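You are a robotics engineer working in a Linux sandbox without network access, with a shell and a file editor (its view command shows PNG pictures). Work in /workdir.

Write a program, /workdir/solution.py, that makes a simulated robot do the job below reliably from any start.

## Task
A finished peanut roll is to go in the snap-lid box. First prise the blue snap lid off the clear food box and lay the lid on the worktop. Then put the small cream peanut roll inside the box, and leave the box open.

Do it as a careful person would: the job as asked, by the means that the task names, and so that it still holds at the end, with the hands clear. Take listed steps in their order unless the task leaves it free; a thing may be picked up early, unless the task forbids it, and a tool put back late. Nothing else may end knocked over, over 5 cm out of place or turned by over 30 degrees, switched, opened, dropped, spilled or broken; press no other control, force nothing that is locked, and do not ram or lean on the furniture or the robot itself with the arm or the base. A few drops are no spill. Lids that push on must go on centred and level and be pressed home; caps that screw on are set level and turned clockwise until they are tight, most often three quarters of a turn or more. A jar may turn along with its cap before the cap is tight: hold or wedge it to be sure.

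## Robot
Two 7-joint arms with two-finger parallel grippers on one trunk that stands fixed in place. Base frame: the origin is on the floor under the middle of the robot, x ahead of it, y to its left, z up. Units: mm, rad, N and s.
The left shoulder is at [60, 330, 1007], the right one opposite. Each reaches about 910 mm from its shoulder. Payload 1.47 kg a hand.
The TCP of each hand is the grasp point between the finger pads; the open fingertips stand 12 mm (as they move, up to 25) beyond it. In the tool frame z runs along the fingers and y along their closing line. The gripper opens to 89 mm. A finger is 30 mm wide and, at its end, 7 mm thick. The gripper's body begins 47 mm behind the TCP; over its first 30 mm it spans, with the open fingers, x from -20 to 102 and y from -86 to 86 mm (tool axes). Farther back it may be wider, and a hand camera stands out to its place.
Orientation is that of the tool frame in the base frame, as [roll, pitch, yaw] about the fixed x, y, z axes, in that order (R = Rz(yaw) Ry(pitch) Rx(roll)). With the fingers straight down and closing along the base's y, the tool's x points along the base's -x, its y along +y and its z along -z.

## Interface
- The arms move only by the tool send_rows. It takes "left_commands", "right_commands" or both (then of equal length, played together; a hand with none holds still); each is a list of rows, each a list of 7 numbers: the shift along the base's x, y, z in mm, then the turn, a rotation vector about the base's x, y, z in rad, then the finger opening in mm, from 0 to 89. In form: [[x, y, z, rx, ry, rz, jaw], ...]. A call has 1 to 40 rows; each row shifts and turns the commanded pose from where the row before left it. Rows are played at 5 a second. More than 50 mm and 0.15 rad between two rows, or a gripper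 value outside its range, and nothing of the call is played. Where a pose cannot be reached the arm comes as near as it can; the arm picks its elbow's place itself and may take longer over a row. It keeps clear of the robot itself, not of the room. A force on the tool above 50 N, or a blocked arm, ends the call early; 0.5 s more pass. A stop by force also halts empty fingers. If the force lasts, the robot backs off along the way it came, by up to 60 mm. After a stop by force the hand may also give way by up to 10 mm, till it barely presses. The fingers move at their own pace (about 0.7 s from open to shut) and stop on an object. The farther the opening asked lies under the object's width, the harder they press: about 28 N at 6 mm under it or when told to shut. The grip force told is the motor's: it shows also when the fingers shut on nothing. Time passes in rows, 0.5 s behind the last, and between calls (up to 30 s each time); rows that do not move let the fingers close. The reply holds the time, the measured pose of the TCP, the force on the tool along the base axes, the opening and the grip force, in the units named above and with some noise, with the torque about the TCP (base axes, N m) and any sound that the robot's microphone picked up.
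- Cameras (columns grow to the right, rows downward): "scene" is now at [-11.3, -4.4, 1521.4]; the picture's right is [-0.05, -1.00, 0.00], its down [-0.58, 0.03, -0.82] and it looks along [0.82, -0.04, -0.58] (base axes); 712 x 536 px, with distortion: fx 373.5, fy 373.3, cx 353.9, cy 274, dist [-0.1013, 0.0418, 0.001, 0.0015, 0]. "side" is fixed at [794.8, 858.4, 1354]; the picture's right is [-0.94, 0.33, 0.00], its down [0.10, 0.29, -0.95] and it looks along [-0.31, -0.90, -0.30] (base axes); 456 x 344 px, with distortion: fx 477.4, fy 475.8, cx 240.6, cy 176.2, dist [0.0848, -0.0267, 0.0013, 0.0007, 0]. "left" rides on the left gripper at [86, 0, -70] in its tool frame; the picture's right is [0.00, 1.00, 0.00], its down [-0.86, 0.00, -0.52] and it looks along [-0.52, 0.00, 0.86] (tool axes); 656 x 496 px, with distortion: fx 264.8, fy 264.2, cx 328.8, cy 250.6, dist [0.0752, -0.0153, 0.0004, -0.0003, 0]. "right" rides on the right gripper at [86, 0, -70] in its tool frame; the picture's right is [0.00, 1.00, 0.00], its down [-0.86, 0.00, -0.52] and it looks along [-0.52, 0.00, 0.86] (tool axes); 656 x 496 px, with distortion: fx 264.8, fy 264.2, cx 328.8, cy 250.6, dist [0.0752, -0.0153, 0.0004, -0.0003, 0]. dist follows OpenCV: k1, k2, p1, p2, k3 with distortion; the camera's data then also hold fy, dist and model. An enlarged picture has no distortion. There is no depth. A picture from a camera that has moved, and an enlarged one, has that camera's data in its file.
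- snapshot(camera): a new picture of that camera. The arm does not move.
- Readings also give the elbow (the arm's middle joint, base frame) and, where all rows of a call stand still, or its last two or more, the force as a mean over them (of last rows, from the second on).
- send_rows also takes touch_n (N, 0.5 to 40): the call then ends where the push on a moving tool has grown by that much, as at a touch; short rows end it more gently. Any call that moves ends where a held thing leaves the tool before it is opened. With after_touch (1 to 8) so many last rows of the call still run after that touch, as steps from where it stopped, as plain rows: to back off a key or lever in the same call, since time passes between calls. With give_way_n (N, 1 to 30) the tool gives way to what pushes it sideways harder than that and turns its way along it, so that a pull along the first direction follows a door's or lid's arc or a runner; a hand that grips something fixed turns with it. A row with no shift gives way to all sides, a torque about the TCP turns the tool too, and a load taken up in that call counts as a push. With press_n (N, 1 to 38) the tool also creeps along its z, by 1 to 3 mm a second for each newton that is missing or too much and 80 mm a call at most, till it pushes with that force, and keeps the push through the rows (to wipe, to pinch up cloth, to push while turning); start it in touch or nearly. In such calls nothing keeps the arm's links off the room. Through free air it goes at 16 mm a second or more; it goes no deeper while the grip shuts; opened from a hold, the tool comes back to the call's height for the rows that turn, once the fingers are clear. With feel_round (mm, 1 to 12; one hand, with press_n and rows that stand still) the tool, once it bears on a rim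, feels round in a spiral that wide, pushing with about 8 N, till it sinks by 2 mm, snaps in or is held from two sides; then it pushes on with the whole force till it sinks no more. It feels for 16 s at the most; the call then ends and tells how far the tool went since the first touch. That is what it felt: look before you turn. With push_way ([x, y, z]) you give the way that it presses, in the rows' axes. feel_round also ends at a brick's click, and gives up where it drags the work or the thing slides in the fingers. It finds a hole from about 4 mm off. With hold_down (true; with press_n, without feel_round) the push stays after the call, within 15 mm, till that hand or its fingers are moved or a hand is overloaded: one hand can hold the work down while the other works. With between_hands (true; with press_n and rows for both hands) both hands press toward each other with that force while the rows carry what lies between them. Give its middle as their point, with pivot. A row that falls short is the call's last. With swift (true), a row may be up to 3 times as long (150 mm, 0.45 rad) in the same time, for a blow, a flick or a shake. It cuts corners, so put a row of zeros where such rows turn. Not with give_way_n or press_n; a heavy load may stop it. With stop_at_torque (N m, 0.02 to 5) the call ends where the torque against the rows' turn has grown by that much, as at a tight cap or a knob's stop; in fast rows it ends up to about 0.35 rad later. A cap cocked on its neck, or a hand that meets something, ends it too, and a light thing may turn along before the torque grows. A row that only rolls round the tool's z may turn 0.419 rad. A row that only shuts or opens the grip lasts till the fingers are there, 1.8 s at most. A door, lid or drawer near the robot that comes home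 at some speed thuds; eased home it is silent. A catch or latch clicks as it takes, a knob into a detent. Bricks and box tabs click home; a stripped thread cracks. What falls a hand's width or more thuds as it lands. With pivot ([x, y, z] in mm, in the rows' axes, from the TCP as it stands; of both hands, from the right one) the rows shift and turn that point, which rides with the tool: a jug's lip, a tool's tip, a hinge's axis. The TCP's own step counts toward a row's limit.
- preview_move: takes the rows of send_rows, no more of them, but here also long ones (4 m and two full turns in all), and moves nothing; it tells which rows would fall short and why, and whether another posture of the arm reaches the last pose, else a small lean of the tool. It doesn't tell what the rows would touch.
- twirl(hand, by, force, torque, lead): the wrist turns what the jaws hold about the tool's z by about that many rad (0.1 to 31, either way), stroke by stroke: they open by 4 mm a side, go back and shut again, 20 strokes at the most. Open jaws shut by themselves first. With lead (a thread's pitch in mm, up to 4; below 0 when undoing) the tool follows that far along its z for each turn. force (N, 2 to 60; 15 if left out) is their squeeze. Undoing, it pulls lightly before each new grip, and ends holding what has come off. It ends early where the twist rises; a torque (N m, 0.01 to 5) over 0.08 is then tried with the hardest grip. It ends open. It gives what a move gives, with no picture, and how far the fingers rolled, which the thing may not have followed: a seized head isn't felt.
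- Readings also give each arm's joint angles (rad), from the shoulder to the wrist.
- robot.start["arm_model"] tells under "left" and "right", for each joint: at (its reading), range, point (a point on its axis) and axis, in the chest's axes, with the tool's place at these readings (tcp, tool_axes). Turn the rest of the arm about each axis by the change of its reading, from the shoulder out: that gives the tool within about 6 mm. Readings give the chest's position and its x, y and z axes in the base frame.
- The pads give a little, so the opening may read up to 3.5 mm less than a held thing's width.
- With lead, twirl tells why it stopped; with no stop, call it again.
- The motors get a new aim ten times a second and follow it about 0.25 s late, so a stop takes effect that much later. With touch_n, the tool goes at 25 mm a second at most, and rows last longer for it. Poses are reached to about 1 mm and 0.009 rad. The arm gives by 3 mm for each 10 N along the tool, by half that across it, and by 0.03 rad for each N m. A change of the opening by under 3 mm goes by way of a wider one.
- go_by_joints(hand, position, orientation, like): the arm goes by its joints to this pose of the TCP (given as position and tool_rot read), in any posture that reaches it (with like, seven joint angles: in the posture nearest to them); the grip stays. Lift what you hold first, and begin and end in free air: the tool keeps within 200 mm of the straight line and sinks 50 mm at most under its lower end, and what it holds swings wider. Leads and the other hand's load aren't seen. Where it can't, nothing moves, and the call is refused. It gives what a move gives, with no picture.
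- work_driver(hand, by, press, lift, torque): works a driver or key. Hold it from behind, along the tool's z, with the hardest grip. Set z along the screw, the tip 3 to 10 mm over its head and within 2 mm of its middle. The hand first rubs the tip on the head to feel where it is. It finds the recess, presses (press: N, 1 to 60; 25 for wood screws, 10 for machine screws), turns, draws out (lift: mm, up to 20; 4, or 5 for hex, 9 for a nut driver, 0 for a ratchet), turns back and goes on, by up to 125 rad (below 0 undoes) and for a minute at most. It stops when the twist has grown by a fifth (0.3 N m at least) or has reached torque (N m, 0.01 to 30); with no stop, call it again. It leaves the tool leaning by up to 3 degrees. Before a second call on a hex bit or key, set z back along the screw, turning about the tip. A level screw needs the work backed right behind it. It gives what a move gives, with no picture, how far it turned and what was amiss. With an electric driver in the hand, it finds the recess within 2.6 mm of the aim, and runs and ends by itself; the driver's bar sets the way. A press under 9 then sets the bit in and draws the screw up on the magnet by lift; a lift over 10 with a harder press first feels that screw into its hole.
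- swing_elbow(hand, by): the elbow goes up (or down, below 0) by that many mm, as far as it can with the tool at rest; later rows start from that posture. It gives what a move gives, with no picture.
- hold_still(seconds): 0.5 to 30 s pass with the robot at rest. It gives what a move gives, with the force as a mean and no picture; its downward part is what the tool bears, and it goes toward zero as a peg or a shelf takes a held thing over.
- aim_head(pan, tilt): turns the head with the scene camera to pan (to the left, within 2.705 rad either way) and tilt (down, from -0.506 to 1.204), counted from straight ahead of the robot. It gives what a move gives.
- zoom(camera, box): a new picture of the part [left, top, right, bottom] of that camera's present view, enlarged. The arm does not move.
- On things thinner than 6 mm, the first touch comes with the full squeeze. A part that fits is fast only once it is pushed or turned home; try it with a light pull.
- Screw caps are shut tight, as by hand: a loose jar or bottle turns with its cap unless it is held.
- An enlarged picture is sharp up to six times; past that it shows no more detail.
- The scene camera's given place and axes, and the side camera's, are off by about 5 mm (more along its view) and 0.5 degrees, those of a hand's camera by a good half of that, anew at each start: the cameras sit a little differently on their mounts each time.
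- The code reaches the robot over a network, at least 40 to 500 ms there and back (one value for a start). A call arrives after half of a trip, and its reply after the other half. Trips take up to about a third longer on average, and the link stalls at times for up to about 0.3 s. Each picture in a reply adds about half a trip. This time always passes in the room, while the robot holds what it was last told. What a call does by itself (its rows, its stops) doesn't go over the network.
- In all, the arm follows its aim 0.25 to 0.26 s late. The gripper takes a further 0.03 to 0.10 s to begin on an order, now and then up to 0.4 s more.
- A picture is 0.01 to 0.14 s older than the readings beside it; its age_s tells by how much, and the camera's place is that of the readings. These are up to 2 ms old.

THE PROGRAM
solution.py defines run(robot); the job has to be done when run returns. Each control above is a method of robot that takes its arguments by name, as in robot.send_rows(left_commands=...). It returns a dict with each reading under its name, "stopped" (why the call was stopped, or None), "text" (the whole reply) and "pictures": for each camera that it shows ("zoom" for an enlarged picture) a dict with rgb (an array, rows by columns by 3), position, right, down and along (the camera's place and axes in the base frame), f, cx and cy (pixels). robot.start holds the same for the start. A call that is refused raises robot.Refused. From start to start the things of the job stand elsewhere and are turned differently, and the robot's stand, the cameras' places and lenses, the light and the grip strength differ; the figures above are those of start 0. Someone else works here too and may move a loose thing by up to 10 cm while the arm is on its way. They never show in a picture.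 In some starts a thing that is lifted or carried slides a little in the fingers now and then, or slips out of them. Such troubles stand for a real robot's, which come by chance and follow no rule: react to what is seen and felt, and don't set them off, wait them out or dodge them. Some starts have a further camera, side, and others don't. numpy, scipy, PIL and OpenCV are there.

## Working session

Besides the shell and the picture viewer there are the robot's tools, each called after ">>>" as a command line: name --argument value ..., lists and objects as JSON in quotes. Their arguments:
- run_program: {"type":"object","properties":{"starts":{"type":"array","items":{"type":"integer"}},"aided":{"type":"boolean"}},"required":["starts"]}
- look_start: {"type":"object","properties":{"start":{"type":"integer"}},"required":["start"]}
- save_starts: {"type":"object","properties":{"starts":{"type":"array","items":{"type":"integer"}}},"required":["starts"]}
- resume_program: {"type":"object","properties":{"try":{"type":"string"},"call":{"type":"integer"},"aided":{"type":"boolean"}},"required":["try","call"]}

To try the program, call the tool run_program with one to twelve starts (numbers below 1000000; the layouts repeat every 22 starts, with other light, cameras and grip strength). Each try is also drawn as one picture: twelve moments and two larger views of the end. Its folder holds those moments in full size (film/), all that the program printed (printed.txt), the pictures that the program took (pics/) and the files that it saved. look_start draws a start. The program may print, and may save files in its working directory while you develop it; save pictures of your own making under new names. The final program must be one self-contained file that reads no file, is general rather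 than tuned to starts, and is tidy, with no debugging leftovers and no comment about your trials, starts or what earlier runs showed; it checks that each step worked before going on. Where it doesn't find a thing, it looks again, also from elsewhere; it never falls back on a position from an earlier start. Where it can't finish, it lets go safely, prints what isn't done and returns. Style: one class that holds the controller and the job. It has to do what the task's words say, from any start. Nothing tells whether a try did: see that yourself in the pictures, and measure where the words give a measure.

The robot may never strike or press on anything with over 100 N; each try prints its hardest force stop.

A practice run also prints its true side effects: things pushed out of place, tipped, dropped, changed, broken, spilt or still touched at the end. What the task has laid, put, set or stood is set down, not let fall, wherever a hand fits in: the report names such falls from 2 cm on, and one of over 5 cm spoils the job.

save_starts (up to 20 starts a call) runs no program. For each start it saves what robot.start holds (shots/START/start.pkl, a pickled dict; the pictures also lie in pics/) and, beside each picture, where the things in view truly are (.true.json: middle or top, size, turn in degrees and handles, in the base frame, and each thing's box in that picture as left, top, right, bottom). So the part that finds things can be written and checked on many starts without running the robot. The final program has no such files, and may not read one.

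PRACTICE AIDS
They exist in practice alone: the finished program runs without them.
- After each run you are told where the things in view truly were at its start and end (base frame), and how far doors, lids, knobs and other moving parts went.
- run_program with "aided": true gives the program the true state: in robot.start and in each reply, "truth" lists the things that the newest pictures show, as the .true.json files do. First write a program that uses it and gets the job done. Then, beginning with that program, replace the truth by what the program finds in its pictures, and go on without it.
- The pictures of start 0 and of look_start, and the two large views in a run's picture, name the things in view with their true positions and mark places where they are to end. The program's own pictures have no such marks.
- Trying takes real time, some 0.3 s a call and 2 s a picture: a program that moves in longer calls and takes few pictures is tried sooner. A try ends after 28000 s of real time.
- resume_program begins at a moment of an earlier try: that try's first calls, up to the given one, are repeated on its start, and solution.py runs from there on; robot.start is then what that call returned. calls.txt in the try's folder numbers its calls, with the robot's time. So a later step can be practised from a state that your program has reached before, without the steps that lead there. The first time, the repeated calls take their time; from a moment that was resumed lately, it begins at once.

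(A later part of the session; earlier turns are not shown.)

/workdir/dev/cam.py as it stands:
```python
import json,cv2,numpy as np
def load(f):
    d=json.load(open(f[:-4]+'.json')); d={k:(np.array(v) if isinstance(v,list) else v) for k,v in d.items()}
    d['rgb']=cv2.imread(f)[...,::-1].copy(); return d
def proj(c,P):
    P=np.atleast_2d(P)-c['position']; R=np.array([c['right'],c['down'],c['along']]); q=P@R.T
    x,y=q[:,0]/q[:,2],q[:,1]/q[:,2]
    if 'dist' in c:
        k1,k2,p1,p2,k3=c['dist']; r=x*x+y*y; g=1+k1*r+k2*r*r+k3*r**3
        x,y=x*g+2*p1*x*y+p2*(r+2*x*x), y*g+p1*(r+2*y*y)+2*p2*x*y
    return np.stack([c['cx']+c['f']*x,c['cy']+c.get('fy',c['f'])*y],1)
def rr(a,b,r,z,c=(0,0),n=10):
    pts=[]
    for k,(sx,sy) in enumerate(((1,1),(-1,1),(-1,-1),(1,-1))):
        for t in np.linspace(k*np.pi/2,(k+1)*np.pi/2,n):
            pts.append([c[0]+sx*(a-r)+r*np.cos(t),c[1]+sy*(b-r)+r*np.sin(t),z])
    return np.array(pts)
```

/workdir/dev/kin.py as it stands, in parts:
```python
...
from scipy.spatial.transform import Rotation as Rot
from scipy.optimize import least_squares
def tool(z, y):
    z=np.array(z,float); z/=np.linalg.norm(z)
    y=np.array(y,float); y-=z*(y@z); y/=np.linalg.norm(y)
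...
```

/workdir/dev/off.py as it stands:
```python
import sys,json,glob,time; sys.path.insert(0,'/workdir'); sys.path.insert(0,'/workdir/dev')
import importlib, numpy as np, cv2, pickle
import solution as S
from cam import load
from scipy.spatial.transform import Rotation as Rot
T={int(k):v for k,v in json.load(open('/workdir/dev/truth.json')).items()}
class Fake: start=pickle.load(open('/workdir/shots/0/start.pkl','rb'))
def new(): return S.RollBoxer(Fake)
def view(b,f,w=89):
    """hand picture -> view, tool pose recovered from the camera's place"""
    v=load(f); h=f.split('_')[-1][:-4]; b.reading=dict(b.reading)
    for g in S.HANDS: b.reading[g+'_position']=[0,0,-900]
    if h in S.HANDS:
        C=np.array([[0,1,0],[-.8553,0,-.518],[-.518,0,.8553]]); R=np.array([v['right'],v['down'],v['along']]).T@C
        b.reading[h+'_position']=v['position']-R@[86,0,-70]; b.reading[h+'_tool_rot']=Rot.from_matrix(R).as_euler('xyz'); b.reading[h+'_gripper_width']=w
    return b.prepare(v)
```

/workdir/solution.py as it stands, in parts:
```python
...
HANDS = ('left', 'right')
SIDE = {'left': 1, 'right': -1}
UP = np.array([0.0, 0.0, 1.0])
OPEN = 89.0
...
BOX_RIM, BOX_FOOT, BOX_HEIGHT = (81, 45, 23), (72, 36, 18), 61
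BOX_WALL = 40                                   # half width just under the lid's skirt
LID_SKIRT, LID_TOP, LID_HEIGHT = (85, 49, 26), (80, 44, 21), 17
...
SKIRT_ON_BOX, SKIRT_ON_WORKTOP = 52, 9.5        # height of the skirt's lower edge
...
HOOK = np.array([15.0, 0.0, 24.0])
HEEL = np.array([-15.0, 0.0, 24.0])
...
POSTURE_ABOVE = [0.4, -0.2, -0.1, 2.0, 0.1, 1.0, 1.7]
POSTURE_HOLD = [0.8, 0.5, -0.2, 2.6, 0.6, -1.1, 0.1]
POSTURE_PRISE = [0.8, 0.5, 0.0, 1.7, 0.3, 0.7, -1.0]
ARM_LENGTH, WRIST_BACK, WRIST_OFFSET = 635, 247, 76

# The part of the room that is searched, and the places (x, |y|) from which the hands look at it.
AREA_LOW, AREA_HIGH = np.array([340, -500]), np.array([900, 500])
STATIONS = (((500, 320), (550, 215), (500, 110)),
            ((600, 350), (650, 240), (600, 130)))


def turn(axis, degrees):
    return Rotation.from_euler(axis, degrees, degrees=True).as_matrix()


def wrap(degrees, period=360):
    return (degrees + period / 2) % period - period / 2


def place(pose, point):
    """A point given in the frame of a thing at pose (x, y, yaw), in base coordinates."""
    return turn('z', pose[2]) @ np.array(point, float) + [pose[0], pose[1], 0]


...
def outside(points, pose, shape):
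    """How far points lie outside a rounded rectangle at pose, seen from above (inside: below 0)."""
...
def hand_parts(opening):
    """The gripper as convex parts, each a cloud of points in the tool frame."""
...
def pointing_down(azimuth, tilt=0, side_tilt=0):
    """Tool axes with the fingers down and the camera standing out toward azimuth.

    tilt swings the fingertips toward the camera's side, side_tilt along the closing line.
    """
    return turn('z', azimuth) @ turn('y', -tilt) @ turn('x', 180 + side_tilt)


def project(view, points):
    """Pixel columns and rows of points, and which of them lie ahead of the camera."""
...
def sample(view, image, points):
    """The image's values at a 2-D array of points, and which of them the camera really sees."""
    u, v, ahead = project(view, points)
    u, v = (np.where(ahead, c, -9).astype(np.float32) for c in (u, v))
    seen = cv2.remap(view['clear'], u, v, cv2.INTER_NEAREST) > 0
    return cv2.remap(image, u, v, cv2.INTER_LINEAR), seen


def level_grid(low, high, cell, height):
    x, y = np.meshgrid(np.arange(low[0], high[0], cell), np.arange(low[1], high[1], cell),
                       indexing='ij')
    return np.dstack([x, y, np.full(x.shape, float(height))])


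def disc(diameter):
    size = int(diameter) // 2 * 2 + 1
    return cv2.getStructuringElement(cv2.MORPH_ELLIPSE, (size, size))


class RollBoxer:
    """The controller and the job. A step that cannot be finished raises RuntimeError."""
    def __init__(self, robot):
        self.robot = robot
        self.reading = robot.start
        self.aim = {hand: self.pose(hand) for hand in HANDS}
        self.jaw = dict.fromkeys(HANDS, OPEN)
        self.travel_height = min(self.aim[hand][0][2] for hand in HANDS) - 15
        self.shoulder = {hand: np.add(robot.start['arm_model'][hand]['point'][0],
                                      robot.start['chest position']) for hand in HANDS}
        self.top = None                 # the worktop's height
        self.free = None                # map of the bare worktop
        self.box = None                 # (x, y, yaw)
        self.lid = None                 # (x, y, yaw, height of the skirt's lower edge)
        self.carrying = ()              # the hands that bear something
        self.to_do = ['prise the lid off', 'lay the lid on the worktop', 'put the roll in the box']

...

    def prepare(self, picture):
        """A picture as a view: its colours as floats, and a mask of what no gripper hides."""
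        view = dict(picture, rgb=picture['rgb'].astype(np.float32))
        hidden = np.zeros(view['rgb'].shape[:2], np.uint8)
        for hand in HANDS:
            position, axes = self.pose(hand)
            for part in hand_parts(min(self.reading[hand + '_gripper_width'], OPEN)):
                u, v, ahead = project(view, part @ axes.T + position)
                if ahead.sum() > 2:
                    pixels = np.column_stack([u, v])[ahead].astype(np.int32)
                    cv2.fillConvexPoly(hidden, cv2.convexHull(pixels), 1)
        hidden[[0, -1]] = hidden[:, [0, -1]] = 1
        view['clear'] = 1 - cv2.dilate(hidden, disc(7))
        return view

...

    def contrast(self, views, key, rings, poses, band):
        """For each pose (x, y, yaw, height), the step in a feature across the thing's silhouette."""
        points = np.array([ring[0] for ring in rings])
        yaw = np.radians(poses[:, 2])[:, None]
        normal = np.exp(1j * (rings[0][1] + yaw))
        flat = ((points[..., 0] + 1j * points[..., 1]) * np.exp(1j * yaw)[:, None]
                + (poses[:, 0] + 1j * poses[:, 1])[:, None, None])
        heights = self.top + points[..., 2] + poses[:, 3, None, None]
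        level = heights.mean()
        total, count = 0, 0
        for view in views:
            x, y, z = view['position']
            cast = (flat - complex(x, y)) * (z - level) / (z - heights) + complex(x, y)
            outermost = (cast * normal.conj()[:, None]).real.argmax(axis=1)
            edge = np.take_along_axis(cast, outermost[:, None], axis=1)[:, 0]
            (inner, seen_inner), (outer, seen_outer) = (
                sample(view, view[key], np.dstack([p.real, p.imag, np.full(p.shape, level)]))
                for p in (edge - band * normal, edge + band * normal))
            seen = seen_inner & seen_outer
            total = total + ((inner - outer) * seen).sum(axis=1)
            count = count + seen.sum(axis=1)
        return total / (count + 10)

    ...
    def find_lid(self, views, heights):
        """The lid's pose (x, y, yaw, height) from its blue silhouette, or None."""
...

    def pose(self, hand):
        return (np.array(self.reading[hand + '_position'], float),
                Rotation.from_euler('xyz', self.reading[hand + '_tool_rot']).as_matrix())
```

```bash
cd /workdir && grep -h "commanded pose now" runs/004_start0/printed.txt | head -1 | cut -c150-420; python3 - <<'E'
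s=open('solution.py').read()
s=s[:s.index("\n    def pose(self, hand):")]
s=s.replace("POSTURE_PRISE = [0.8, 0.5, 0.0, 1.7, 0.3, 0.7, -1.0]","POSTURE_PRISE = [0.5, 0.4, -0.2, 1.8, 1.5, 1.2, -2.1]")
s=s.replace('''# The part of the room that is searched, and the places (x, |y|) from which the hands look at it.
AREA_LOW, AREA_HIGH = np.array([340, -500]), np.array([900, 500])
STATIONS = (((500, 320), (550, 215), (500, 110)),
            ((600, 350), (650, 240), (600, 130)))
''','''# The part of the room that is searched, and two rounds of poses from which the hands look at it:
# x, y, azimuth and tilt for the left hand, mirrored for the right.
AREA_LOW, AREA_HIGH = np.array([340, -500]), np.array([900, 500])
ROUNDS = (((500, 300, 115, 10), (560, 230, 90, 20), (520, 120, 65, -5)),
          ((600, 130, 105, -5), (640, 260, 70, 10), (560, 350, 90, 15)))
''')
s=s.replace("from scipy.spatial.transform import Rotation\n","from scipy.optimize import least_squares\nfrom scipy.spatial.transform import Rotation\n")
s=s.replace("""        self.top = None                 # the worktop's height
""","""        self.mount = {hand: np.zeros(6) for hand in HANDS}    # shift and turn of each hand camera
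        self.top = None                 # the worktop's height
""")
s=s.replace("""        self.carrying = ()  ""","""        self.roll = None                # (x, y, yaw)
        self.carrying = ()  """)
a=s.index("    def prepare(self, picture):"); b=s.index("    def contrast(self")
s=s[:a]+'''    def look(self, camera, at=None, half=45):
        """A new view; with at, an enlarged one of what lies within half of that point."""
        view = self.prepare(self.robot.snapshot(camera=camera)['pictures'][camera], camera)
        if at is None:
            return view
        u, v, _ = project(view, np.asarray(at))
        rows, columns = view['clear'].shape
        wide = min(half * view['f'] / np.linalg.norm(at - view['position']), columns / 3) * 4 / 3
        u, v = np.clip(u, wide, columns - wide), np.clip(v, wide * 0.75, rows - wide * 0.75)
        box = [int(c) for c in (u - wide, v - wide * 0.75, u + wide, v + wide * 0.75)]
        return self.prepare(self.robot.zoom(camera=camera, box=box)['pictures']['zoom'], camera)

    def prepare(self, picture, camera):
        """A picture as a view: with its camera's true place, and a mask of what no gripper hides."""
        view = dict(picture, rgb=picture['rgb'].astype(np.float32), camera=camera)
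        if camera in HANDS:
            view['tool'] = self.pose(camera)[1]
            self.remount(view)
        hidden = np.zeros(view['rgb'].shape[:2], np.uint8)
        for hand in HANDS:
            position, axes = self.pose(hand)
            for part in hand_parts(min(self.reading[hand + '_gripper_width'], OPEN)):
                u, v, ahead = project(view, part @ axes.T + position)
                if ahead.sum() > 2:
                    pixels = np.column_stack([u, v])[ahead].astype(np.int32)
                    cv2.fillConvexPoly(hidden, cv2.convexHull(pixels), 1)
        hidden[[0, -1]] = hidden[:, [0, -1]] = 1
        view['clear'] = 1 - cv2.dilate(hidden, disc(7))
        grey = np.log(view['rgb'].mean(axis=2) + 10)
        view['grain'] = np.clip(cv2.GaussianBlur(grey, (0, 0), 1.0)
                                - cv2.GaussianBlur(grey, (0, 0), 4.0), -0.15, 0.15)
        return view

    def remount(self, view):
        """Correct a hand camera's given place and axes by what is known of its mount."""
        shift, twist = self.mount[view['camera']].reshape(2, 3) @ view['tool'].T
        view['position'] = view['position'] + shift
        for axis in ('right', 'down', 'along'):
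            view[axis] = Rotation.from_rotvec(twist).apply(np.array(view[axis], float))

    @staticmethod
    def agreement(views, grid, window):
        """Best local correlation of one camera's views on a level grid: high on a surface there."""
        def mean(image):
            return cv2.blur(image, (window, window))

        flat = [(view['camera'], *sample(view, view['grain'], grid)) for view in views]
        best = np.zeros(grid.shape[:2], np.float32)
        for (one, a, seen_a), (other, b, seen_b) in itertools.combinations(flat, 2):
            if one == other:
                seen = mean((seen_a & seen_b).astype(np.float32)) > 0.99
                power = (mean(a * a) + 1e-4) * (mean(b * b) + 1e-4)
                best = np.maximum(best, seen * mean(a * b) / np.sqrt(power))
        return best

    def calibrate(self, views):
        """Find the worktop's height and the cameras' mounts, so that all views of its pattern meet."""
        top = max(self.travel_height + np.arange(-450, -120, 5), key=lambda height: (
            self.agreement(views, level_grid(AREA_LOW, AREA_HIGH, 4, height), 7) ** 4).sum())
        grid = level_grid(AREA_LOW, AREA_HIGH, 1, top)
        flat = [sample(view, view['grain'], grid) for view in views]
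        patch, reach = 20, 36
        owners, spots = [], []
        for i, j in itertools.combinations(range(len(views)), 2):
            seen = flat[i][1] & flat[j][1]
            for r, c in itertools.product(*[range(reach, size - reach, 30) for size in seen.shape]):
                around = np.s_[r - reach:r + reach + 1, c - reach:c + reach + 1]
                if seen[around].all():
                    pattern = flat[i][0][r - patch:r + patch + 1, c - patch:c + patch + 1]
                    _, likeness, _, (dc, dr) = cv2.minMaxLoc(
                        cv2.matchTemplate(flat[j][0][around], pattern, cv2.TM_CCOEFF_NORMED))
                    if likeness > 0.7:
                        owners.append((i, j))
                        spots.append((grid[r, c], grid[r + dr + patch - reach, c + dc + patch - reach]))
        if len(spots) < 60:
            return
        eyes, tools, hands = (np.array(values)[np.array(owners)] for values in zip(
            *[(view['position'], view['tool'], HANDS.index(view['camera'])) for view in views]))
        rays = np.array(spots) - eyes
        usual = np.tile([4, 4, 4, 0.006, 0.006, 0.006], 2)

        def misfit(unknown):
            mounts = (unknown[1:] * usual).reshape(2, 2, 3)[hands] @ tools.swapaxes(-1, -2)
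            eye, ray = eyes + mounts[:, :, 0], rays + np.cross(mounts[:, :, 1], rays)
            hit = eye + ray * (top + unknown[0] - eye[..., 2:]) / ray[..., 2:]
            return np.concatenate([(hit[:, 0, :2] - hit[:, 1, :2]).ravel(), unknown[1:]])

        found = least_squares(misfit, np.zeros(13), loss='cauchy').x
        self.top = top + found[0]
        self.mount = dict(zip(HANDS, (found[1:] * usual).reshape(2, 6)))
        for view in views:
            self.remount(view)

    def map_worktop(self, views):
        """Map where the bare worktop shows, in cells of 2 mm."""
        agreed = self.agreement(views, level_grid(AREA_LOW, AREA_HIGH, 2, self.top), 11) > 0.6
        bare = cv2.morphologyEx(agreed.astype(np.uint8), cv2.MORPH_OPEN, disc(15))
        self.free = cv2.morphologyEx(bare, cv2.MORPH_CLOSE, disc(9))

    def is_free(self, points):
        """Which points lie over the bare worktop."""
        cells = np.round((points[..., :2] - AREA_LOW) / 2).astype(int)
        inside = np.clip(cells, 0, np.array(self.free.shape) - 1)
        return (self.free[inside[..., 0], inside[..., 1]] > 0) & (cells == inside).all(axis=-1)

    def front_edge(self):
        """The x at which the worktop begins."""
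        share = self.free.mean(axis=1)
        return AREA_LOW[0] + 2 * np.argmax(share > share.max() / 2)

'''+s[b:]
s+='''
    def find_roll(self, views):
        return None

    def survey(self, stations):
        """Look from above with both hand cameras; note the worktop, the lid and the roll."""
        self.jaw = dict.fromkeys(HANDS, OPEN)
        views = []
        for x, y, azimuth, tilt in stations:
            self.move({hand: ([x, SIDE[hand] * y, self.travel_height],
                              pointing_down(SIDE[hand] * azimuth, tilt)) for hand in HANDS}, rest=1)
            views += [self.look(hand) for hand in HANDS]
        if self.top is None:
            self.calibrate(views)
        if self.top is not None:
            self.map_worktop(views)
            self.lid = self.find_lid(views, (SKIRT_ON_WORKTOP, SKIRT_ON_BOX))
            self.roll = self.find_roll(views)
        return views

    def search(self, *things):
        """Survey, also from elsewhere, till the named things are seen; returns the last views."""
        for stations in ROUNDS:
            views = self.survey(stations)
            missing = [thing for thing in things if getattr(self, thing) is None]
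            if not missing:
                return views
        raise RuntimeError('cannot see the ' + ' or the '.join(missing))

    # ---------------------------------------------------------------- moving

    def pose(self, hand):
        return (np.array(self.reading[hand + '_position'], float),
                Rotation.from_euler('xyz', self.reading[hand + '_tool_rot']).as_matrix())

    def move(self, goals, step=40, rest=0, **options):
        """Move hands straight to {hand: (position, axes)}; returns why it stopped, or None."""
        goals = {hand: (np.array(position, float), axes) for hand, (position, axes) in goals.items()}
        ways = {hand: np.concatenate([position - self.aim[hand][0],
                                      Rotation.from_matrix(axes @ self.aim[hand][1].T).as_rotvec()])
                for hand, (position, axes) in goals.items()}
        count = max(max(np.linalg.norm(way[:3]) / step, np.linalg.norm(way[3:]) / 0.12)
                    for way in ways.values())
        count = min(max(math.ceil(count), 1), 40 - rest)
        rows = {hand + '_commands': [[*map(float, way / count), float(self.jaw[hand])]] * count
                + [[0.0] * 6 + [float(self.jaw[hand])]] * rest for hand, way in ways.items()}
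        self.reading = self.robot.send_rows(**rows, **options)
        stopped = self.reading['stopped']
        for hand, (position, axes) in goals.items():
            here = self.pose(hand)
            if 'press_n' in options:
                position = here[0]
            if not stopped and np.linalg.norm(here[0] - position) > 8:
                stopped = f'the {hand} hand fell short'
            self.aim[hand] = (position, axes)
        if stopped:
            self.aim.update({hand: self.pose(hand) for hand in goals})
        return stopped

    def shift(self, ways, **options):
        """Shift hands by {hand: way} without turning them."""
        return self.move({hand: (self.aim[hand][0] + way, self.aim[hand][1])
                          for hand, way in ways.items()}, **options)

    def settle(self, goals):
        """Take out what the hands lack of their goals."""
        for _ in range(3):
            lack = {hand: goal[0] - self.pose(hand)[0] for hand, goal in goals.items()}
            if max(np.linalg.norm(way) for way in lack.values()) < 1.5:
                return
            self.shift({hand: 0.7 * way for hand, way in lack.items()}, rest=1)

    def grip(self, hand, opening):
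        """Set the fingers; returns their width and force."""
        self.jaw[hand] = opening
        self.shift({hand: np.zeros(3)}, rest=3)
        return self.reading[hand + '_gripper_width'], self.reading[hand + '_finger_force']

    def swing(self, hand, position, axes, posture):
        """Go by the joints to a pose in free air, in the given posture of the arm."""
        self.reading = self.robot.go_by_joints(
            hand=hand, position=[float(c) for c in position], like=posture,
            orientation=[float(c) for c in Rotation.from_matrix(axes).as_euler('xyz')])
        self.aim[hand] = (np.array(position, float), axes)
        if self.reading['stopped']:
            self.aim[hand] = self.pose(hand)
            raise RuntimeError(f'the {hand} arm was stopped on its way')

    def rise(self, *hands, height=150):
        """Lift hands straight up till their TCPs are at least that high over the worktop."""
        self.shift({hand: UP * max(self.top + height - self.aim[hand][0][2], 0) for hand in hands})

    def stand_by(self, hand):
        """Take a hand to its own side, high up, with its camera outward."""
        self.swing(hand, [470, SIDE[hand] * 290, self.travel_height],
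                   pointing_down(SIDE[hand] * 90), POSTURE_ABOVE)

    def reaches(self, hand, position, axes):
        """Whether the wrist lies within the arm's length at this pose of the TCP."""
        way = position - WRIST_BACK * axes[:, 2] - self.shoulder[hand]
        along = way @ axes[:, 2]
        across = np.linalg.norm(way - along * axes[:, 2]) - WRIST_OFFSET
        return math.hypot(along, across) < ARM_LENGTH

    # ---------------------------------------------------------------- prising the lid

    def approach_lid(self, hands, goals_at):
        """Go to the poses that goals_at gives for the lid, and follow the lid till it stays put."""
        for _ in range(4):
            self.move(goals_at(self.lid), rest=1)
            lid = self.find_lid([self.look(hand) for hand in hands], (self.lid[3],))
            if lid is None:
                return False
            moved = np.linalg.norm(lid[:2] - self.lid[:2]) + abs(wrap(lid[2] - self.lid[2], 180))
            self.lid = lid
            if moved < 6:
                return True
        return False

    def hold_box(self, hand):
        """Grip the box's near end from the front, under the lid's skirt."""
        def grasp(lid, back=0, up=0):
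            overhangs = place(lid, (-145, 0, 0))[0] < self.front_edge() - 12
            pitch, distance = (17, 57) if overhangs else (27, 63)
            return {hand: (place(lid, (-distance - back, 0, self.top + 23 + up)),
                           pointing_down(lid[2], 90 - pitch))}

        self.jaw[hand] = OPEN
        self.swing(hand, *grasp(self.lid, 110, 130)[hand], POSTURE_HOLD)
        if not self.approach_lid([hand], lambda lid: grasp(lid, 75, 80)):
            return False
        if self.move(grasp(self.lid, 65), step=10, touch_n=4):
            return False
        if not self.approach_lid([hand], lambda lid: grasp(lid, 65)):
            return False
        self.move(grasp(self.lid, 45))
        self.settle(grasp(self.lid, 45))
        if self.shift({hand: turn('z', self.lid[2])[:, 0] * 45}, step=5, touch_n=4):
            return False
        width, force = self.grip(hand, 0)
        return abs(width - 2 * BOX_WALL) < 7 and force > 8

    def release_box(self, hand):
        self.grip(hand, OPEN)
        self.shift({hand: -70 * self.aim[hand][1][:, 2] * [1, 1, 0] + 10 * UP}, step=15)
        self.rise(hand)

    def prise(self, hand):
        """Hook the shut fingers under the skirt of the held box's lid, and lift till it pops."""
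        def hook(lid, gap, height):
            axes = pointing_down(lid[2] - SIDE[hand] * 90, 65)
            return {hand: (place(lid, (-20, SIDE[hand] * gap, self.top + height)) - axes @ HOOK, axes)}

        def hook_height():
            position, axes = self.pose(hand)
            return (position + axes @ HOOK)[2] - self.top

        self.jaw[hand] = 0
        self.swing(hand, *hook(self.lid, 130, 160)[hand], POSTURE_PRISE)
        self.grip(hand, 0)
        if not self.approach_lid([hand], lambda lid: hook(lid, 75, 100)):
            return False
        outward = turn('z', self.lid[2])[:, 1] * SIDE[hand]
        popped = False
        under = hook(self.lid, BOX_WALL + 22, SKIRT_ON_BOX - 11)
        if not self.move(under, step=10, touch_n=4):
            self.settle(under)
            if self.shift({hand: -21 * outward}, step=3, touch_n=2):
                self.shift({hand: 1.5 * outward})
            for _ in range(30):
                stopped = self.shift({hand: 0.8 * UP})
                popped = bool(re.search(r'heard:.*pop', self.reading['text']))
                if popped or stopped or hook_height() > SKIRT_ON_BOX + 4:
                    break
        self.shift({hand: 30 * outward}, step=5)
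        self.rise(hand)
        return popped

    def open_box(self):
        for _ in range(4):
            self.search('lid')
            if self.lid[3] < SKIRT_ON_BOX - 15:
                raise RuntimeError('the lid is not on its box')
            self.lid[3] = SKIRT_ON_BOX
            holder, priser = HANDS if self.lid[1] > 100 else HANDS[::-1]
            self.move({hand: ([470, SIDE[hand] * 290, self.travel_height], self.aim[hand][1])
                       for hand in HANDS})
            popped = False
            if self.hold_box(holder):
                popped = self.prise(priser)
                self.stand_by(priser)
            self.release_box(holder)
            self.stand_by(holder)
            if popped:
                return
        raise RuntimeError('the lid does not come loose')

    # ---------------------------------------------------------------- laying the lid down

    def beside_lid(self, lid, gap=0, up=0):
        """Poses of both hands with their shut fingers that far from the lid's long sides."""
        goals = {}
        for hand in HANDS:
            axes = turn('z', lid[2]) @ turn('y', -20) @ pointing_down(SIDE[hand] * 90, -10)
            point = (0, SIDE[hand] * (LID_SKIRT[1] + gap), self.top + lid[3] + 7 + up)
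            goals[hand] = (place(lid, point) - axes @ HEEL, axes)
        return goals

    def lid_spot(self):
        """The best pose for the lid: on bare worktop, clear of box and roll, in reach of both hands."""
        under_lid = level_grid((-100, -65), (101, 66), 10, 0).reshape(-1, 3)
        under_hands = level_grid((-60, -190), (41, 191), 20, 0).reshape(-1, 3)
        across = turn('z', self.box[2])
        choices = []
        for dx, dy, side in itertools.product(range(-120, 161, 10), range(180, 421, 10), (1, -1)):
            spot = np.array([*place(self.box, (dx, side * dy, 0))[:2], self.box[2], SKIRT_ON_WORKTOP])
            centre = place(spot, (0, 0, 0))
            cover = self.is_free(under_lid @ across.T + centre).mean()
            if cover < 0.9 or centre[0] - 105 < self.front_edge():
                continue
            points = under_hands @ across.T + centre
            room = self.is_free(points) | (outside(points, self.box, BOX_RIM) < 40)
            cost = abs(dy - 235) * 0.3 + abs(dx) * 0.3 + 1500 * (1 - cover) + 400 * (1 - room.mean())
            if self.roll is not None:
                gap = min(outside(self.roll, spot, LID_SKIRT), outside(self.roll, spot, (10, 80, 5)))
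                way = np.linspace(self.roll[:2], self.box[:2], 20)
                cost += 6 * max(70 - gap, 0) + 25 * (outside(way, spot, LID_SKIRT).min() < 20)
                if gap < 40:
                    continue
            choices.append((cost, spot))
        for _, spot in sorted(choices, key=lambda choice: choice[0]):
            if all(self.reaches(hand, *goal) for up in (0, 70)
                   for hand, goal in self.beside_lid(spot, 15, up).items()):
                return spot
        raise RuntimeError('there is no room for the lid')

    def bear(self, way, **options):
        """Shift both hands while they press what lies between them."""
        pivot = (self.pose('left')[0] - self.pose('right')[0]) / 2
        return self.shift(dict.fromkeys(HANDS, np.asarray(way, float)), press_n=6, between_hands=True,
                          pivot=[float(c) for c in pivot], **options)

    def heels(self):
        """The middle of the two carrying edges, and the distance between them."""
        left, right = (position + axes @ HEEL for position, axes in map(self.pose, HANDS))
        return (left + right) / 2, np.linalg.norm(left - right)

    def lid_is_held(self):
        return abs(self.heels()[1] - 2 * LID_SKIRT[1]) < 9

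    def set_lid_down(self):
        """Lower the lid till the worktop takes it, and draw the hands away."""
        if self.carrying and self.lid_is_held():
            drop = self.heels()[0][2] - (self.top + SKIRT_ON_WORKTOP + 7)
            if not self.bear(-UP * (drop - 10), step=8, touch_n=4):
                self.bear(-UP * 16, step=2, touch_n=2)
        across = (self.aim['left'][0] - self.aim['right'][0]) * [1, 1, 0]
        self.shift({hand: SIDE[hand] * 14 * across / np.linalg.norm(across) + UP for hand in HANDS},
                   step=4)
        self.carrying = ()
        self.rise(*HANDS)

    def carry_lid(self):
        """Take the loose lid between both hands and set it down on the worktop."""
        self.jaw = dict.fromkeys(HANDS, 0)
        on_box = self.lid[3] > SKIRT_ON_BOX - 15
        self.move(self.beside_lid(self.lid, 40, 130))
        if not self.approach_lid(HANDS, lambda lid: self.beside_lid(lid, 22, 40)):
            return self.rise(*HANDS)
        if on_box:
            self.box = self.lid[:3].copy()
        spot = self.lid_spot()
        if self.move(self.beside_lid(self.lid, 14), step=8, touch_n=3):
            return self.rise(*HANDS)
        self.settle(self.beside_lid(self.lid, 14))
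        across = turn('z', self.lid[2])[:, 1]
        self.shift({hand: -SIDE[hand] * 20 * across for hand in HANDS}, step=2, touch_n=2)
        self.bear(np.zeros(3), rest=4)
        if self.lid_is_held():
            self.carrying = HANDS
            way = np.append(spot[:2] - self.lid[:2], 0)
            aside = across * np.sign(way @ across) * 110 * on_box
            for leg in (UP * (SKIRT_ON_BOX + 23 - self.lid[3]), aside, way - aside):
                if self.bear(leg, step=12) or not self.lid_is_held():
                    break
        return self.set_lid_down()

    def lay_lid(self):
        self.search('lid')
        for _ in range(4):
            self.carry_lid()
            self.search('lid')
            if self.lid[3] < SKIRT_ON_WORKTOP + 8:
                return
        raise RuntimeError('the lid does not lie on the worktop')

    # ---------------------------------------------------------------- the job

    def box_roll(self):
        pass

    def let_go(self):
        pass

    def run(self):
        try:
            self.move({hand: ([400, SIDE[hand] * 240, self.travel_height], self.aim[hand][1])
                       for hand in HANDS})
            for hand in HANDS:
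                self.stand_by(hand)
            for step in (self.open_box, self.lay_lid, self.box_roll):
                step()
                self.to_do.pop(0)
        except (RuntimeError, self.robot.Refused) as trouble:
            print(f'Not done: {", ".join(self.to_do)} ({trouble}).')
            self.let_go()
        else:
            print('Done: the lid lies on the worktop and the roll is in the open box.')


def run(robot):
    RollBoxer(robot).run()
'''
open('dev/src.py','w').write(s)
E
cat > dev/tail.py <<'E'


# ---- practice logging
_LOG = open('log.txt', 'w')
def _log(*a):
    print(*a, file=_LOG, flush=True)
def _r(v):
    return None if v is None else np.round(np.array(v, float), 1).tolist()
class _Spy:
    def __init__(s, robot):
        s.robot, s.start, s.Refused, s.n, s.seen = robot, robot.start, robot.Refused, 0, {}
    def __getattr__(s, name):
        def call(**kw):
            s.n += 1
            r = getattr(s.robot, name)(**kw)
            if 'left_position' in r:
                hs = [h for h in HANDS if h + '_commands' in kw or kw.get('hand') == h]
                extra = [l for l in r['text'].split('\n') if not l.startswith(('left', 'right', 'chest', 'head', 'time', 'stopped', 'truth'))]
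                _log(s.n, name[:4], r['time'], *[f"{h[0]} {r[h+'_position']} F{r.get(h+'_mean force', r[h+'_wrist_force'])} w{r[h+'_gripper_width']}/{r[h+'_finger_force']}" for h in hs],
                     {k: v for k, v in kw.items() if k in ('touch_n', 'press_n')} or '', (r['stopped'] or '')[:150], [e[:200] for e in extra] or '')
            for t in r.get('truth', []):
                if t['name'] in ('lid', 'food box', 'dropped peanut roll') and t['centre'][0] < 860 and abs(t['centre'][1]) < 480:
                    now = (t['centre'], t['yaw'], t['tilt'])
                    if s.seen.get(t['name']) != now:
                        s.seen[t['name']] = now
                        _log('      TRUTH', s.n, t['name'], *now)
            return r
        return call
def _trace(name):
    f = getattr(RollBoxer, name)
    def g(self, *a, **k):
        _log('  >', name)
        r = f(self, *a, **k)
        try:
            _log('  <', name, r if isinstance(r, (bool, str)) else _r(r))
        except Exception:
            _log('  <', name, str(r)[:300].replace('\n', ' '))
        if name == 'calibrate':
            _log('   top', self.top, {h: np.round(m, 4).tolist() for h, m in self.mount.items()})
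        return r
    setattr(RollBoxer, name, g)
for _n in ('calibrate', 'find_lid', 'find_roll', 'find_box', 'measure_roll', 'hold_box', 'prise', 'carry_lid', 'lid_spot', 'pick_roll', 'pinch', 'put_in_box', 'set_roll_aside', 'let_go'):
    if hasattr(RollBoxer, _n):
        _trace(_n)
def run(robot):
    RollBoxer(_Spy(robot)).run()
E
cat > dev/mk.sh <<'E'
cd /workdir; if [ "$1" = final ]; then cp dev/src.py solution.py; else cat dev/src.py dev/tail.py > solution.py; fi; python3 -m py_compile solution.py && echo built
E
sed -i 's/import solution as S/import src as S/; s/return b.prepare(v)/return b.prepare(v,h)/' dev/off.py; sh dev/mk.sh
```

```text
): the force on the tool changed by as much as was asked; the commanded pose now lies on the row's line, as far along as the tool got [] []
built
```

>>> run_program --starts '[0]' --aided true

```text
start 0: the program ran to its end; ended at 145 s after 77 calls; force stops 0; side effects: none; picture: runs/012_start0/film.png
truly, at the start (base frame, mm): food box middle [600.0, -177.0, 900.0], turned 0.0 degrees; frying cupboard worktop top [758.0, -280.0, 870.0], turned -90.0 degrees; dropped peanut roll middle [511.0, 70.0, 875.0], turned 111.0 degrees; lid middle [600.0, -177.0, 929.0], turned 0.0 degrees; kitchen scale tare button middle [512.0, 445.0, 929.0], slid to -0.0 (shut 0.0, open 2.0)
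truly, at the end (base frame, mm): food box middle [601.0, -180.0, 900.0], turned 0.0 degrees; frying cupboard worktop top [758.0, -280.0, 870.0], turned -90.0 degrees; dropped peanut roll middle [494.0, 65.0, 875.0], turned 110.0 degrees; lid middle [602.0, 50.0, 888.0], turned 0.0 degrees; kitchen scale tare button middle [512.0, 445.0, 929.0], slid to -0.0 (shut 0.0, open 2.0); colander middle [850.0, -300.0, 932.0], turned 0.0 degrees; kitchen scale middle [598.0, 500.0, 919.0], turned -90.0 degrees
truly, parts that move: kitchen scale tare button slides from 0 (shut) to 2 (open) mm: -0 at the start, -0 to -0 on the way, -0 at the end; deep fryer heat dial turns from 270 (shut) to 0 (open) degrees: 270 at the start, 270 to 270 on the way, 270 at the end; left frying cupboard door turns from 0 (shut) to 108 (open) degrees: 0 at the start, 0 to 0 on the way, 0 at the end
Done: the lid lies on the worktop and the roll is in the open box.
```

```bash
cd /workdir && cut -c1-260 runs/012_start0/log.txt
```

```text
1 send 1.6 l [401.6, 238.8, 1127.9] F[0.1, -0.1, -0.6] w88.6/0.0 r [399.3, -240.6, 1129.1] F[0.4, -0.2, 1.0] w88.9/0.1   
      TRUTH 1 food box [600.0, -177.0, 900.0] 0.0 0
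      TRUTH 1 dropped peanut roll [511.0, 70.0, 875.0] 111.0 6
      TRUTH 1 lid [600.0, -177.0, 929.0] 0.0 0
2 go_b 7.6 l [470.4, 290.2, 1128.0] F[0.0, 0.2, -0.1] w88.6/0.1   
3 go_b 13.2 r [469.6, -289.5, 1128.7] F[0.2, 0.0, -0.7] w88.9/0.0   
4 send 15.1 l [500.2, 299.5, 1128.0] F[-0.2, -0.2, 0.6] w88.6/0.1 r [500.6, -299.4, 1128.4] F[-0.2, -0.4, -0.5] w88.9/0.1   
7 send 18.0 l [560.2, 229.4, 1128.3] F[-0.2, -0.9, -0.9] w88.6/0.0 r [561.1, -228.9, 1128.1] F[-0.2, -0.5, 0.3] w88.9/0.1   
10 send 21.4 l [520.2, 120.2, 1127.2] F[0.3, 0.4, -0.4] w88.6/0.0 r [519.6, -119.5, 1128.2] F[-0.3, 0.5, 0.4] w88.9/0.1   
  > calibrate
  < calibrate None
   top 870.9194716285472 {'left': [-1.3501, 0.3718, -0.6039, -0.0032, -0.0037, -0.0046], 'right': [1.9776, 0.7256, -1.0174, -0.0002, -0.0003, 0.0046]}
  > find_lid
  < find_lid [601.0, -176.8, -0.5, 52.0]
  > find_roll
  < find_roll None
13 send 31.7 l [470.1, 290.3, 1126.9] F[-0.2, 0.8, -0.2] w88.6/0.1 r [470.0, -291.2, 1128.8] F[-0.6, -0.6, 0.6] w88.9/0.1   
  > hold_box
14 go_b 35.6 r [427.9, -174.9, 1023.6] F[-0.2, 0.0, -0.6] w88.9/0.1   
15 send 37.2 r [462.1, -175.2, 972.6] F[0.2, 0.8, -0.2] w88.9/0.1   
  > find_lid
  < find_lid [600.9, -177.4, -0.5, 52.0]
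17 send 42.1 r [472.7, -177.1, 893.2] F[-0.2, 0.4, 0.5] w88.9/0.0 {'touch_n': 4}  
18 send 43.4 r [472.6, -177.2, 893.4] F[-0.01, -0.17, 0.11] w88.9/0.1   
  > find_lid
  < find_lid [603.4, -177.3, -0.5, 52.0]
20 send 45.2 r [496.0, -176.7, 893.9] F[-0.3, 0.5, -0.6] w88.9/0.0   
21 send 48.0 r [540.3, -176.7, 894.6] F[-0.5, 0.2, 0.2] w88.9/0.1 {'touch_n': 4}  
22 send 49.9 r [539.9, -176.5, 894.6] F[0.03, -0.25, 0.15] w78.4/28.4   
  < hold_box True
  > prise
23 go_b 54.5 l [585.0, -19.2, 1027.2] F[0.0, -1.0, 0.2] w88.6/0.1   
24 send 56.7 l [585.0, -19.1, 1027.4] F[-0.23, -0.04, 0.16] w0.1/22.7   
25 send 58.3 l [584.3, -72.9, 966.7] F[0.4, -0.9, -0.3] w0.1/22.3   
  > find_lid
  < find_lid [598.3, -176.1, -0.5, 52.0]
27 send 62.3 l [580.0, -85.9, 909.0] F[0.5, -0.3, 0.6] w0.1/22.6 {'touch_n': 4}  
28 send 64.8 l [579.4, -106.5, 908.9] F[-0.1, 0.2, 0.5] w0.1/22.8 {'touch_n': 2}  
29 send 65.8 l [579.6, -106.4, 910.3] F[-0.1, -0.1, -0.1] w0.1/22.4   
30 send 66.9 l [579.7, -107.7, 910.8] F[0.0, -0.1, -1.4] w0.1/22.5   
31 send 68.0 l [579.7, -107.6, 910.8] F[0.5, -0.1, 0.0] w0.1/22.7   
32 send 69.0 l [579.5, -106.3, 912.0] F[-0.3, 0.4, -0.4] w0.1/22.3   
33 send 70.1 l [579.8, -106.6, 913.1] F[0.4, -0.7, 0.1] w0.1/22.7   
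34 send 71.2 l [579.8, -106.6, 913.0] F[-0.6, 0.5, 0.9] w0.1/22.9   
35 send 72.2 l [578.6, -106.7, 914.1] F[-0.5, -0.2, 0.1] w0.1/22.7   
36 send 73.3 l [578.7, -106.6, 914.2] F[-0.4, -0.1, 0.3] w0.1/22.8   
37 send 74.3 l [578.6, -106.2, 914.7] F[0.8, 0.3, 0.3] w0.1/22.3   
38 send 76.1 l [578.7, -106.7, 919.2] F[0.5, 0.5, 0.9] w0.1/22.6   ['heard: pop']
      TRUTH 38 lid [600.0, -177.0, 932.0] 0.0 2
39 send 78.9 l [579.2, -76.3, 916.6] F[0.8, -0.5, -1.3] w0.1/22.5   
      TRUTH 39 lid [600.0, -177.0, 931.0] 0.0 0
40 send 80.5 l [578.4, -76.7, 1021.6] F[-0.6, -0.7, -0.5] w0.1/23.1   
  < prise True
41 go_b 85.6 l [469.7, 290.5, 1128.9] F[1.0, -0.4, -0.5] w0.1/22.7   
42 send 87.5 r [539.7, -176.8, 894.9] F[-0.12, -0.06, -0.04] w88.6/0.0   
43 send 89.3 r [476.6, -176.1, 903.5] F[-0.4, -0.1, -0.2] w88.6/0.1   
44 send 90.8 r [477.5, -177.2, 1020.9] F[0.2, -0.3, 0.1] w88.6/0.0   
45 go_b 94.6 r [470.3, -290.4, 1128.5] F[-0.4, 1.1, 1.3] w88.6/0.0   
46 send 96.4 l [499.2, 299.2, 1128.1] F[-0.8, -0.6, -0.1] w88.7/0.0 r [500.9, -300.3, 1128.7] F[-0.6, 0.2, -0.3] w88.6/0.1   
49 send 99.3 l [559.9, 228.8, 1127.0] F[0.4, -0.3, -0.2] w88.7/0.0 r [560.6, -230.1, 1128.7] F[0.5, -0.4, 0.7] w88.6/0.0   
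52 send 102.7 l [519.8, 120.0, 1127.1] F[-0.2, 0.2, -0.1] w88.7/0.0 r [520.3, -119.6, 1127.9] F[-0.1, -0.4, -0.4] w88.6/0.0   
  > find_lid
  < find_lid [601.5, -176.9, -0.5, 53.0]
  > find_roll
  < find_roll None
  > carry_lid
55 send 108.4 l [595.5, -67.0, 1078.3] F[0.9, -0.8, 0.5] w0.2/22.5 r [594.8, -284.9, 1079.9] F[-0.1, 0.1, -0.4] w0.0/22.2   
56 send 110.8 l [596.7, -87.4, 991.3] F[0.8, -0.1, 1.2] w0.2/23.3 r [594.2, -268.4, 991.4] F[-1.0, -0.8, 0.0] w0.0/22.9   
  > find_lid
  < find_lid [600.1, -178.8, 0.0, 53.0]
  > lid_spot
  < lid_spot [600.1, 51.2, 0.0, 9.5]
59 send 115.6 l [592.9, -97.0, 950.4] F[0.0, 0.4, 0.6] w0.2/23.0 r [593.3, -261.6, 951.3] F[-0.7, 0.5, 1.0] w0.0/22.4 {'touch_n': 3}  
60 send 118.4 l [592.9, -111.9, 951.1] F[-0.3, 0.8, 0.3] w0.2/22.2 r [593.0, -247.2, 951.0] F[-0.1, -0.7, 0.7] w0.0/21.6 {'touch_n': 2} stopped in row 10 (left hand): the force on the tool changed by as much as was asked; the commanded pose now lies on the row
      TRUTH 60 food box [601.0, -180.0, 900.0] 0.0 0
      TRUTH 60 lid [600.0, -180.0, 931.0] 0.0 0
61 send 120.3 l [594.3, -112.4, 951.0] F[-0.17, 5.02, 1.29] w0.2/21.8 r [593.4, -246.9, 950.8] F[0.05, -4.75, 0.14] w0.0/22.2 {'press_n': 6}  
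      TRUTH 61 lid [602.0, -180.0, 931.0] 0.0 0
62 send 121.5 l [594.8, -112.7, 971.1] F[-0.4, 5.5, 0.2] w0.2/21.7 r [593.5, -247.3, 972.9] F[0.1, -6.7, 0.7] w0.0/21.8 {'press_n': 6}  
      TRUTH 62 lid [602.0, -180.0, 952.0] -1.0 2
63 send 124.4 l [594.4, -2.2, 971.5] F[-1.1, 6.5, 0.3] w0.2/21.6 r [593.6, -136.7, 973.0] F[-0.5, -5.9, -0.5] w0.0/22.4 {'press_n': 6}  
      TRUTH 63 lid [602.0, -70.0, 952.0] 0.0 1
64 send 127.3 l [592.9, 117.4, 972.1] F[0.3, 5.4, -1.0] w0.2/21.9 r [593.8, -17.4, 972.2] F[-0.4, -6.3, 0.7] w0.0/21.7 {'press_n': 6}  
      TRUTH 64 lid [601.0, 50.0, 952.0] 1.0 0
65 send 130.3 l [594.0, 118.0, 917.8] F[0.0, 4.9, -1.5] w0.2/22.4 r [594.8, -16.7, 918.3] F[-0.2, -5.3, 0.1] w0.0/22.1 {'press_n': 6, 'touch_n': 4}  
      TRUTH 65 dropped peanut roll [511.0, 70.0, 875.0] 111.0 7
      TRUTH 65 lid [602.0, 51.0, 898.0] 0.0 1
66 send 132.1 l [594.6, 118.2, 912.1] F[0.1, 1.0, 0.0] w0.2/22.4 r [594.7, -17.2, 912.6] F[0.4, -0.6, 0.7] w0.0/21.9 {'press_n': 6, 'touch_n': 2} stopped in row 5 (left hand): the force on the tool changed by as much as was asked; the commanded pose now lies o
      TRUTH 66 dropped peanut roll [494.0, 65.0, 875.0] 110.0 176
      TRUTH 66 lid [602.0, 51.0, 892.0] 0.0 2
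67 send 133.7 l [594.5, 131.9, 913.7] F[0.1, 0.2, 0.1] w0.2/22.4 r [594.8, -31.3, 913.3] F[0.3, 0.0, 0.6] w0.0/21.7   
      TRUTH 67 dropped peanut roll [494.0, 65.0, 875.0] 110.0 174
      TRUTH 67 lid [602.0, 50.0, 888.0] 0.0 0
68 send 135.2 l [596.4, 134.1, 1019.6] F[-0.7, -1.3, 0.0] w0.2/22.6 r [593.1, -30.8, 1021.0] F[-0.2, 0.2, -0.7] w0.0/22.2   
  < carry_lid None
69 send 137.9 l [499.9, 300.2, 1129.2] F[-0.5, 0.2, 0.2] w88.9/0.0 r [499.4, -300.6, 1127.1] F[0.7, -0.4, 0.8] w88.8/0.0   
72 send 140.8 l [559.4, 229.1, 1128.3] F[0.9, -0.2, 0.5] w88.9/0.0 r [560.9, -228.4, 1127.8] F[0.5, 0.4, 0.1] w88.8/0.1   
75 send 144.1 l [520.0, 118.0, 1128.1] F[-0.3, -0.2, 0.0] w88.9/0.1 r [520.6, -119.4, 1128.2] F[-0.1, 0.5, -0.5] w88.8/0.1   
  > find_lid
  < find_lid [602.4, 49.0, -0.5, 11.5]
  > find_roll
  < find_roll None
```

```bash
cd /workdir/dev && cat > t7.py <<'E'
from off import *
from src import *
ims=[]
for s in (0,2,6,7,8,10,11,13,15,16,17,19):
    b=new(); V=[view(b,f'/workdir/runs/011_start{s}/pics/{n}.png',0) for n in ('007_left','010_left','008_right','011_right')]
    b.top=870; b.map_worktop(V)
    g=level_grid(AREA_LOW,AREA_HIGH,1,875); L=[]; free=b.is_free(g); row=[]
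    r=T[s]['roll']; i,j=(np.array(r[:2])-AREA_LOW).astype(int)
    out=[]
    for v in V:
        c,m=sample(v,v['rgb'],g); med=np.mean(c[m&free],axis=0); n=c/med
        L.append(np.where(m,n[...,1],0))
        if m[i,j]: 
            w=cv2.blur(n,(5,5))[i-8:i+9,j-8:j+9].reshape(-1,3); k=w[:,1].argmax(); out.append((w[k].round(2).tolist(),int((w[k]*med)[1])))
            row.append(cv2.resize(c[i-30:i+30,j-30:j+30][...,::-1].astype(np.uint8),None,fx=2,fy=2))
        else: row.append(np.zeros((120,120,3),np.uint8))
    L=np.sort(L,axis=0)[-2]
    o=cv2.morphologyEx(L,cv2.MORPH_OPEN,disc(5)); th=o-cv2.morphologyEx(o,cv2.MORPH_OPEN,disc(21))
    sc=cv2.GaussianBlur(th,(0,0),4); own=sc[i-10:i+11,j-10:j+11].max(); sc2=sc*cv2.dilate(free.astype(np.uint8),disc(9)); sc2[max(i-30,0):i+31,j-30:j+31]=0; k=np.unravel_index(sc2.argmax(),sc.shape)
    print(s,out,'own %.2f other %.2f'%(own,sc2.max()),np.array(k)+AREA_LOW)
    ims.append(np.hstack(row))
cv2.imwrite('m.jpg',np.vstack([np.hstack(ims[i:i+3]) for i in (0,3,6,9)]))
E
python3 t7.py
```

```text
0 [([2.809999942779541, 3.049999952316284, 3.0899999141693115], 202), ([2.809999942779541, 3.069999933242798, 3.119999885559082], 204), ([2.609999895095825, 2.990000009536743, 2.9800000190734863], 246)] own 1.91 other 1.31 [ 795 -286]
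2 [] own 0.13 other 1.51 [ 851 -245]
6 [([2.809999942779541, 3.069999933242798, 3.059999942779541], 254), ([2.569999933242798, 2.690000057220459, 2.569999933242798], 218)] own 1.63 other 1.42 [ 820 -226]
7 [] own 0.06 other 1.57 [ 845 -239]
8 [([2.740000009536743, 3.0, 2.880000114440918], 241), ([2.5999999046325684, 2.9600000381469727, 3.0299999713897705], 247)] own 1.78 other 1.41 [ 849 -286]
10 [([2.680000066757202, 2.859999895095825, 2.799999952316284], 213), ([2.680000066757202, 2.9000000953674316, 2.930000066757202], 213)] own 1.67 other 1.35 [ 795 -286]
11 [([2.680000066757202, 2.859999895095825, 2.75], 232), ([2.75, 2.990000009536743, 2.9700000286102295], 242)] own 1.97 other 1.04 [899 218]
13 [([2.6700000762939453, 2.859999895095825, 2.9000000953674316], 202), ([2.7699999809265137, 2.9100000858306885, 2.7899999618530273], 234), ([2.799999952316284, 2.9200000762939453, 2.819999933242798], 250)] own 1.62 other 1.22 [899  73]
15 [([2.390000104904175, 2.509999990463257, 2.369999885559082], 180), ([2.509999990463257, 2.6600000858306885, 2.5399999618530273], 188)] own 1.49 other 1.13 [ 808 -313]
16 [([2.549999952316284, 2.700000047683716, 2.5999999046325684], 172), ([2.5799999237060547, 2.75, 2.6500000953674316], 174), ([2.2100000381469727, 2.309999942779541, 2.2200000286102295], 224), ([2.130000114440918, 2.2100000381469727, 2.069999933242798], 195)] own 1.24 other 1.16 [ 791 -289]
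17 [([2.6700000762939453, 2.8399999141693115, 2.8299999237060547], 234), ([2.9200000762939453, 3.0899999141693115, 3.049999952316284], 223), ([1.0800000429153442, 1.3899999856948853, 2.0799999237060547], 115)] own 1.62 other 1.08 [ 790 -284]
19 [([2.619999885559082, 2.8299999237060547, 2.8499999046325684], 191), ([2.5199999809265137, 2.7200000286102295, 2.75], 211), ([2.5799999237060547, 2.7100000381469727, 2.559999942779541], 193), ([2.559999942779541, 2.700000047683716, 2.559999942779541], 209)] own 1.49 other 0.93 [ 871 -276]
```

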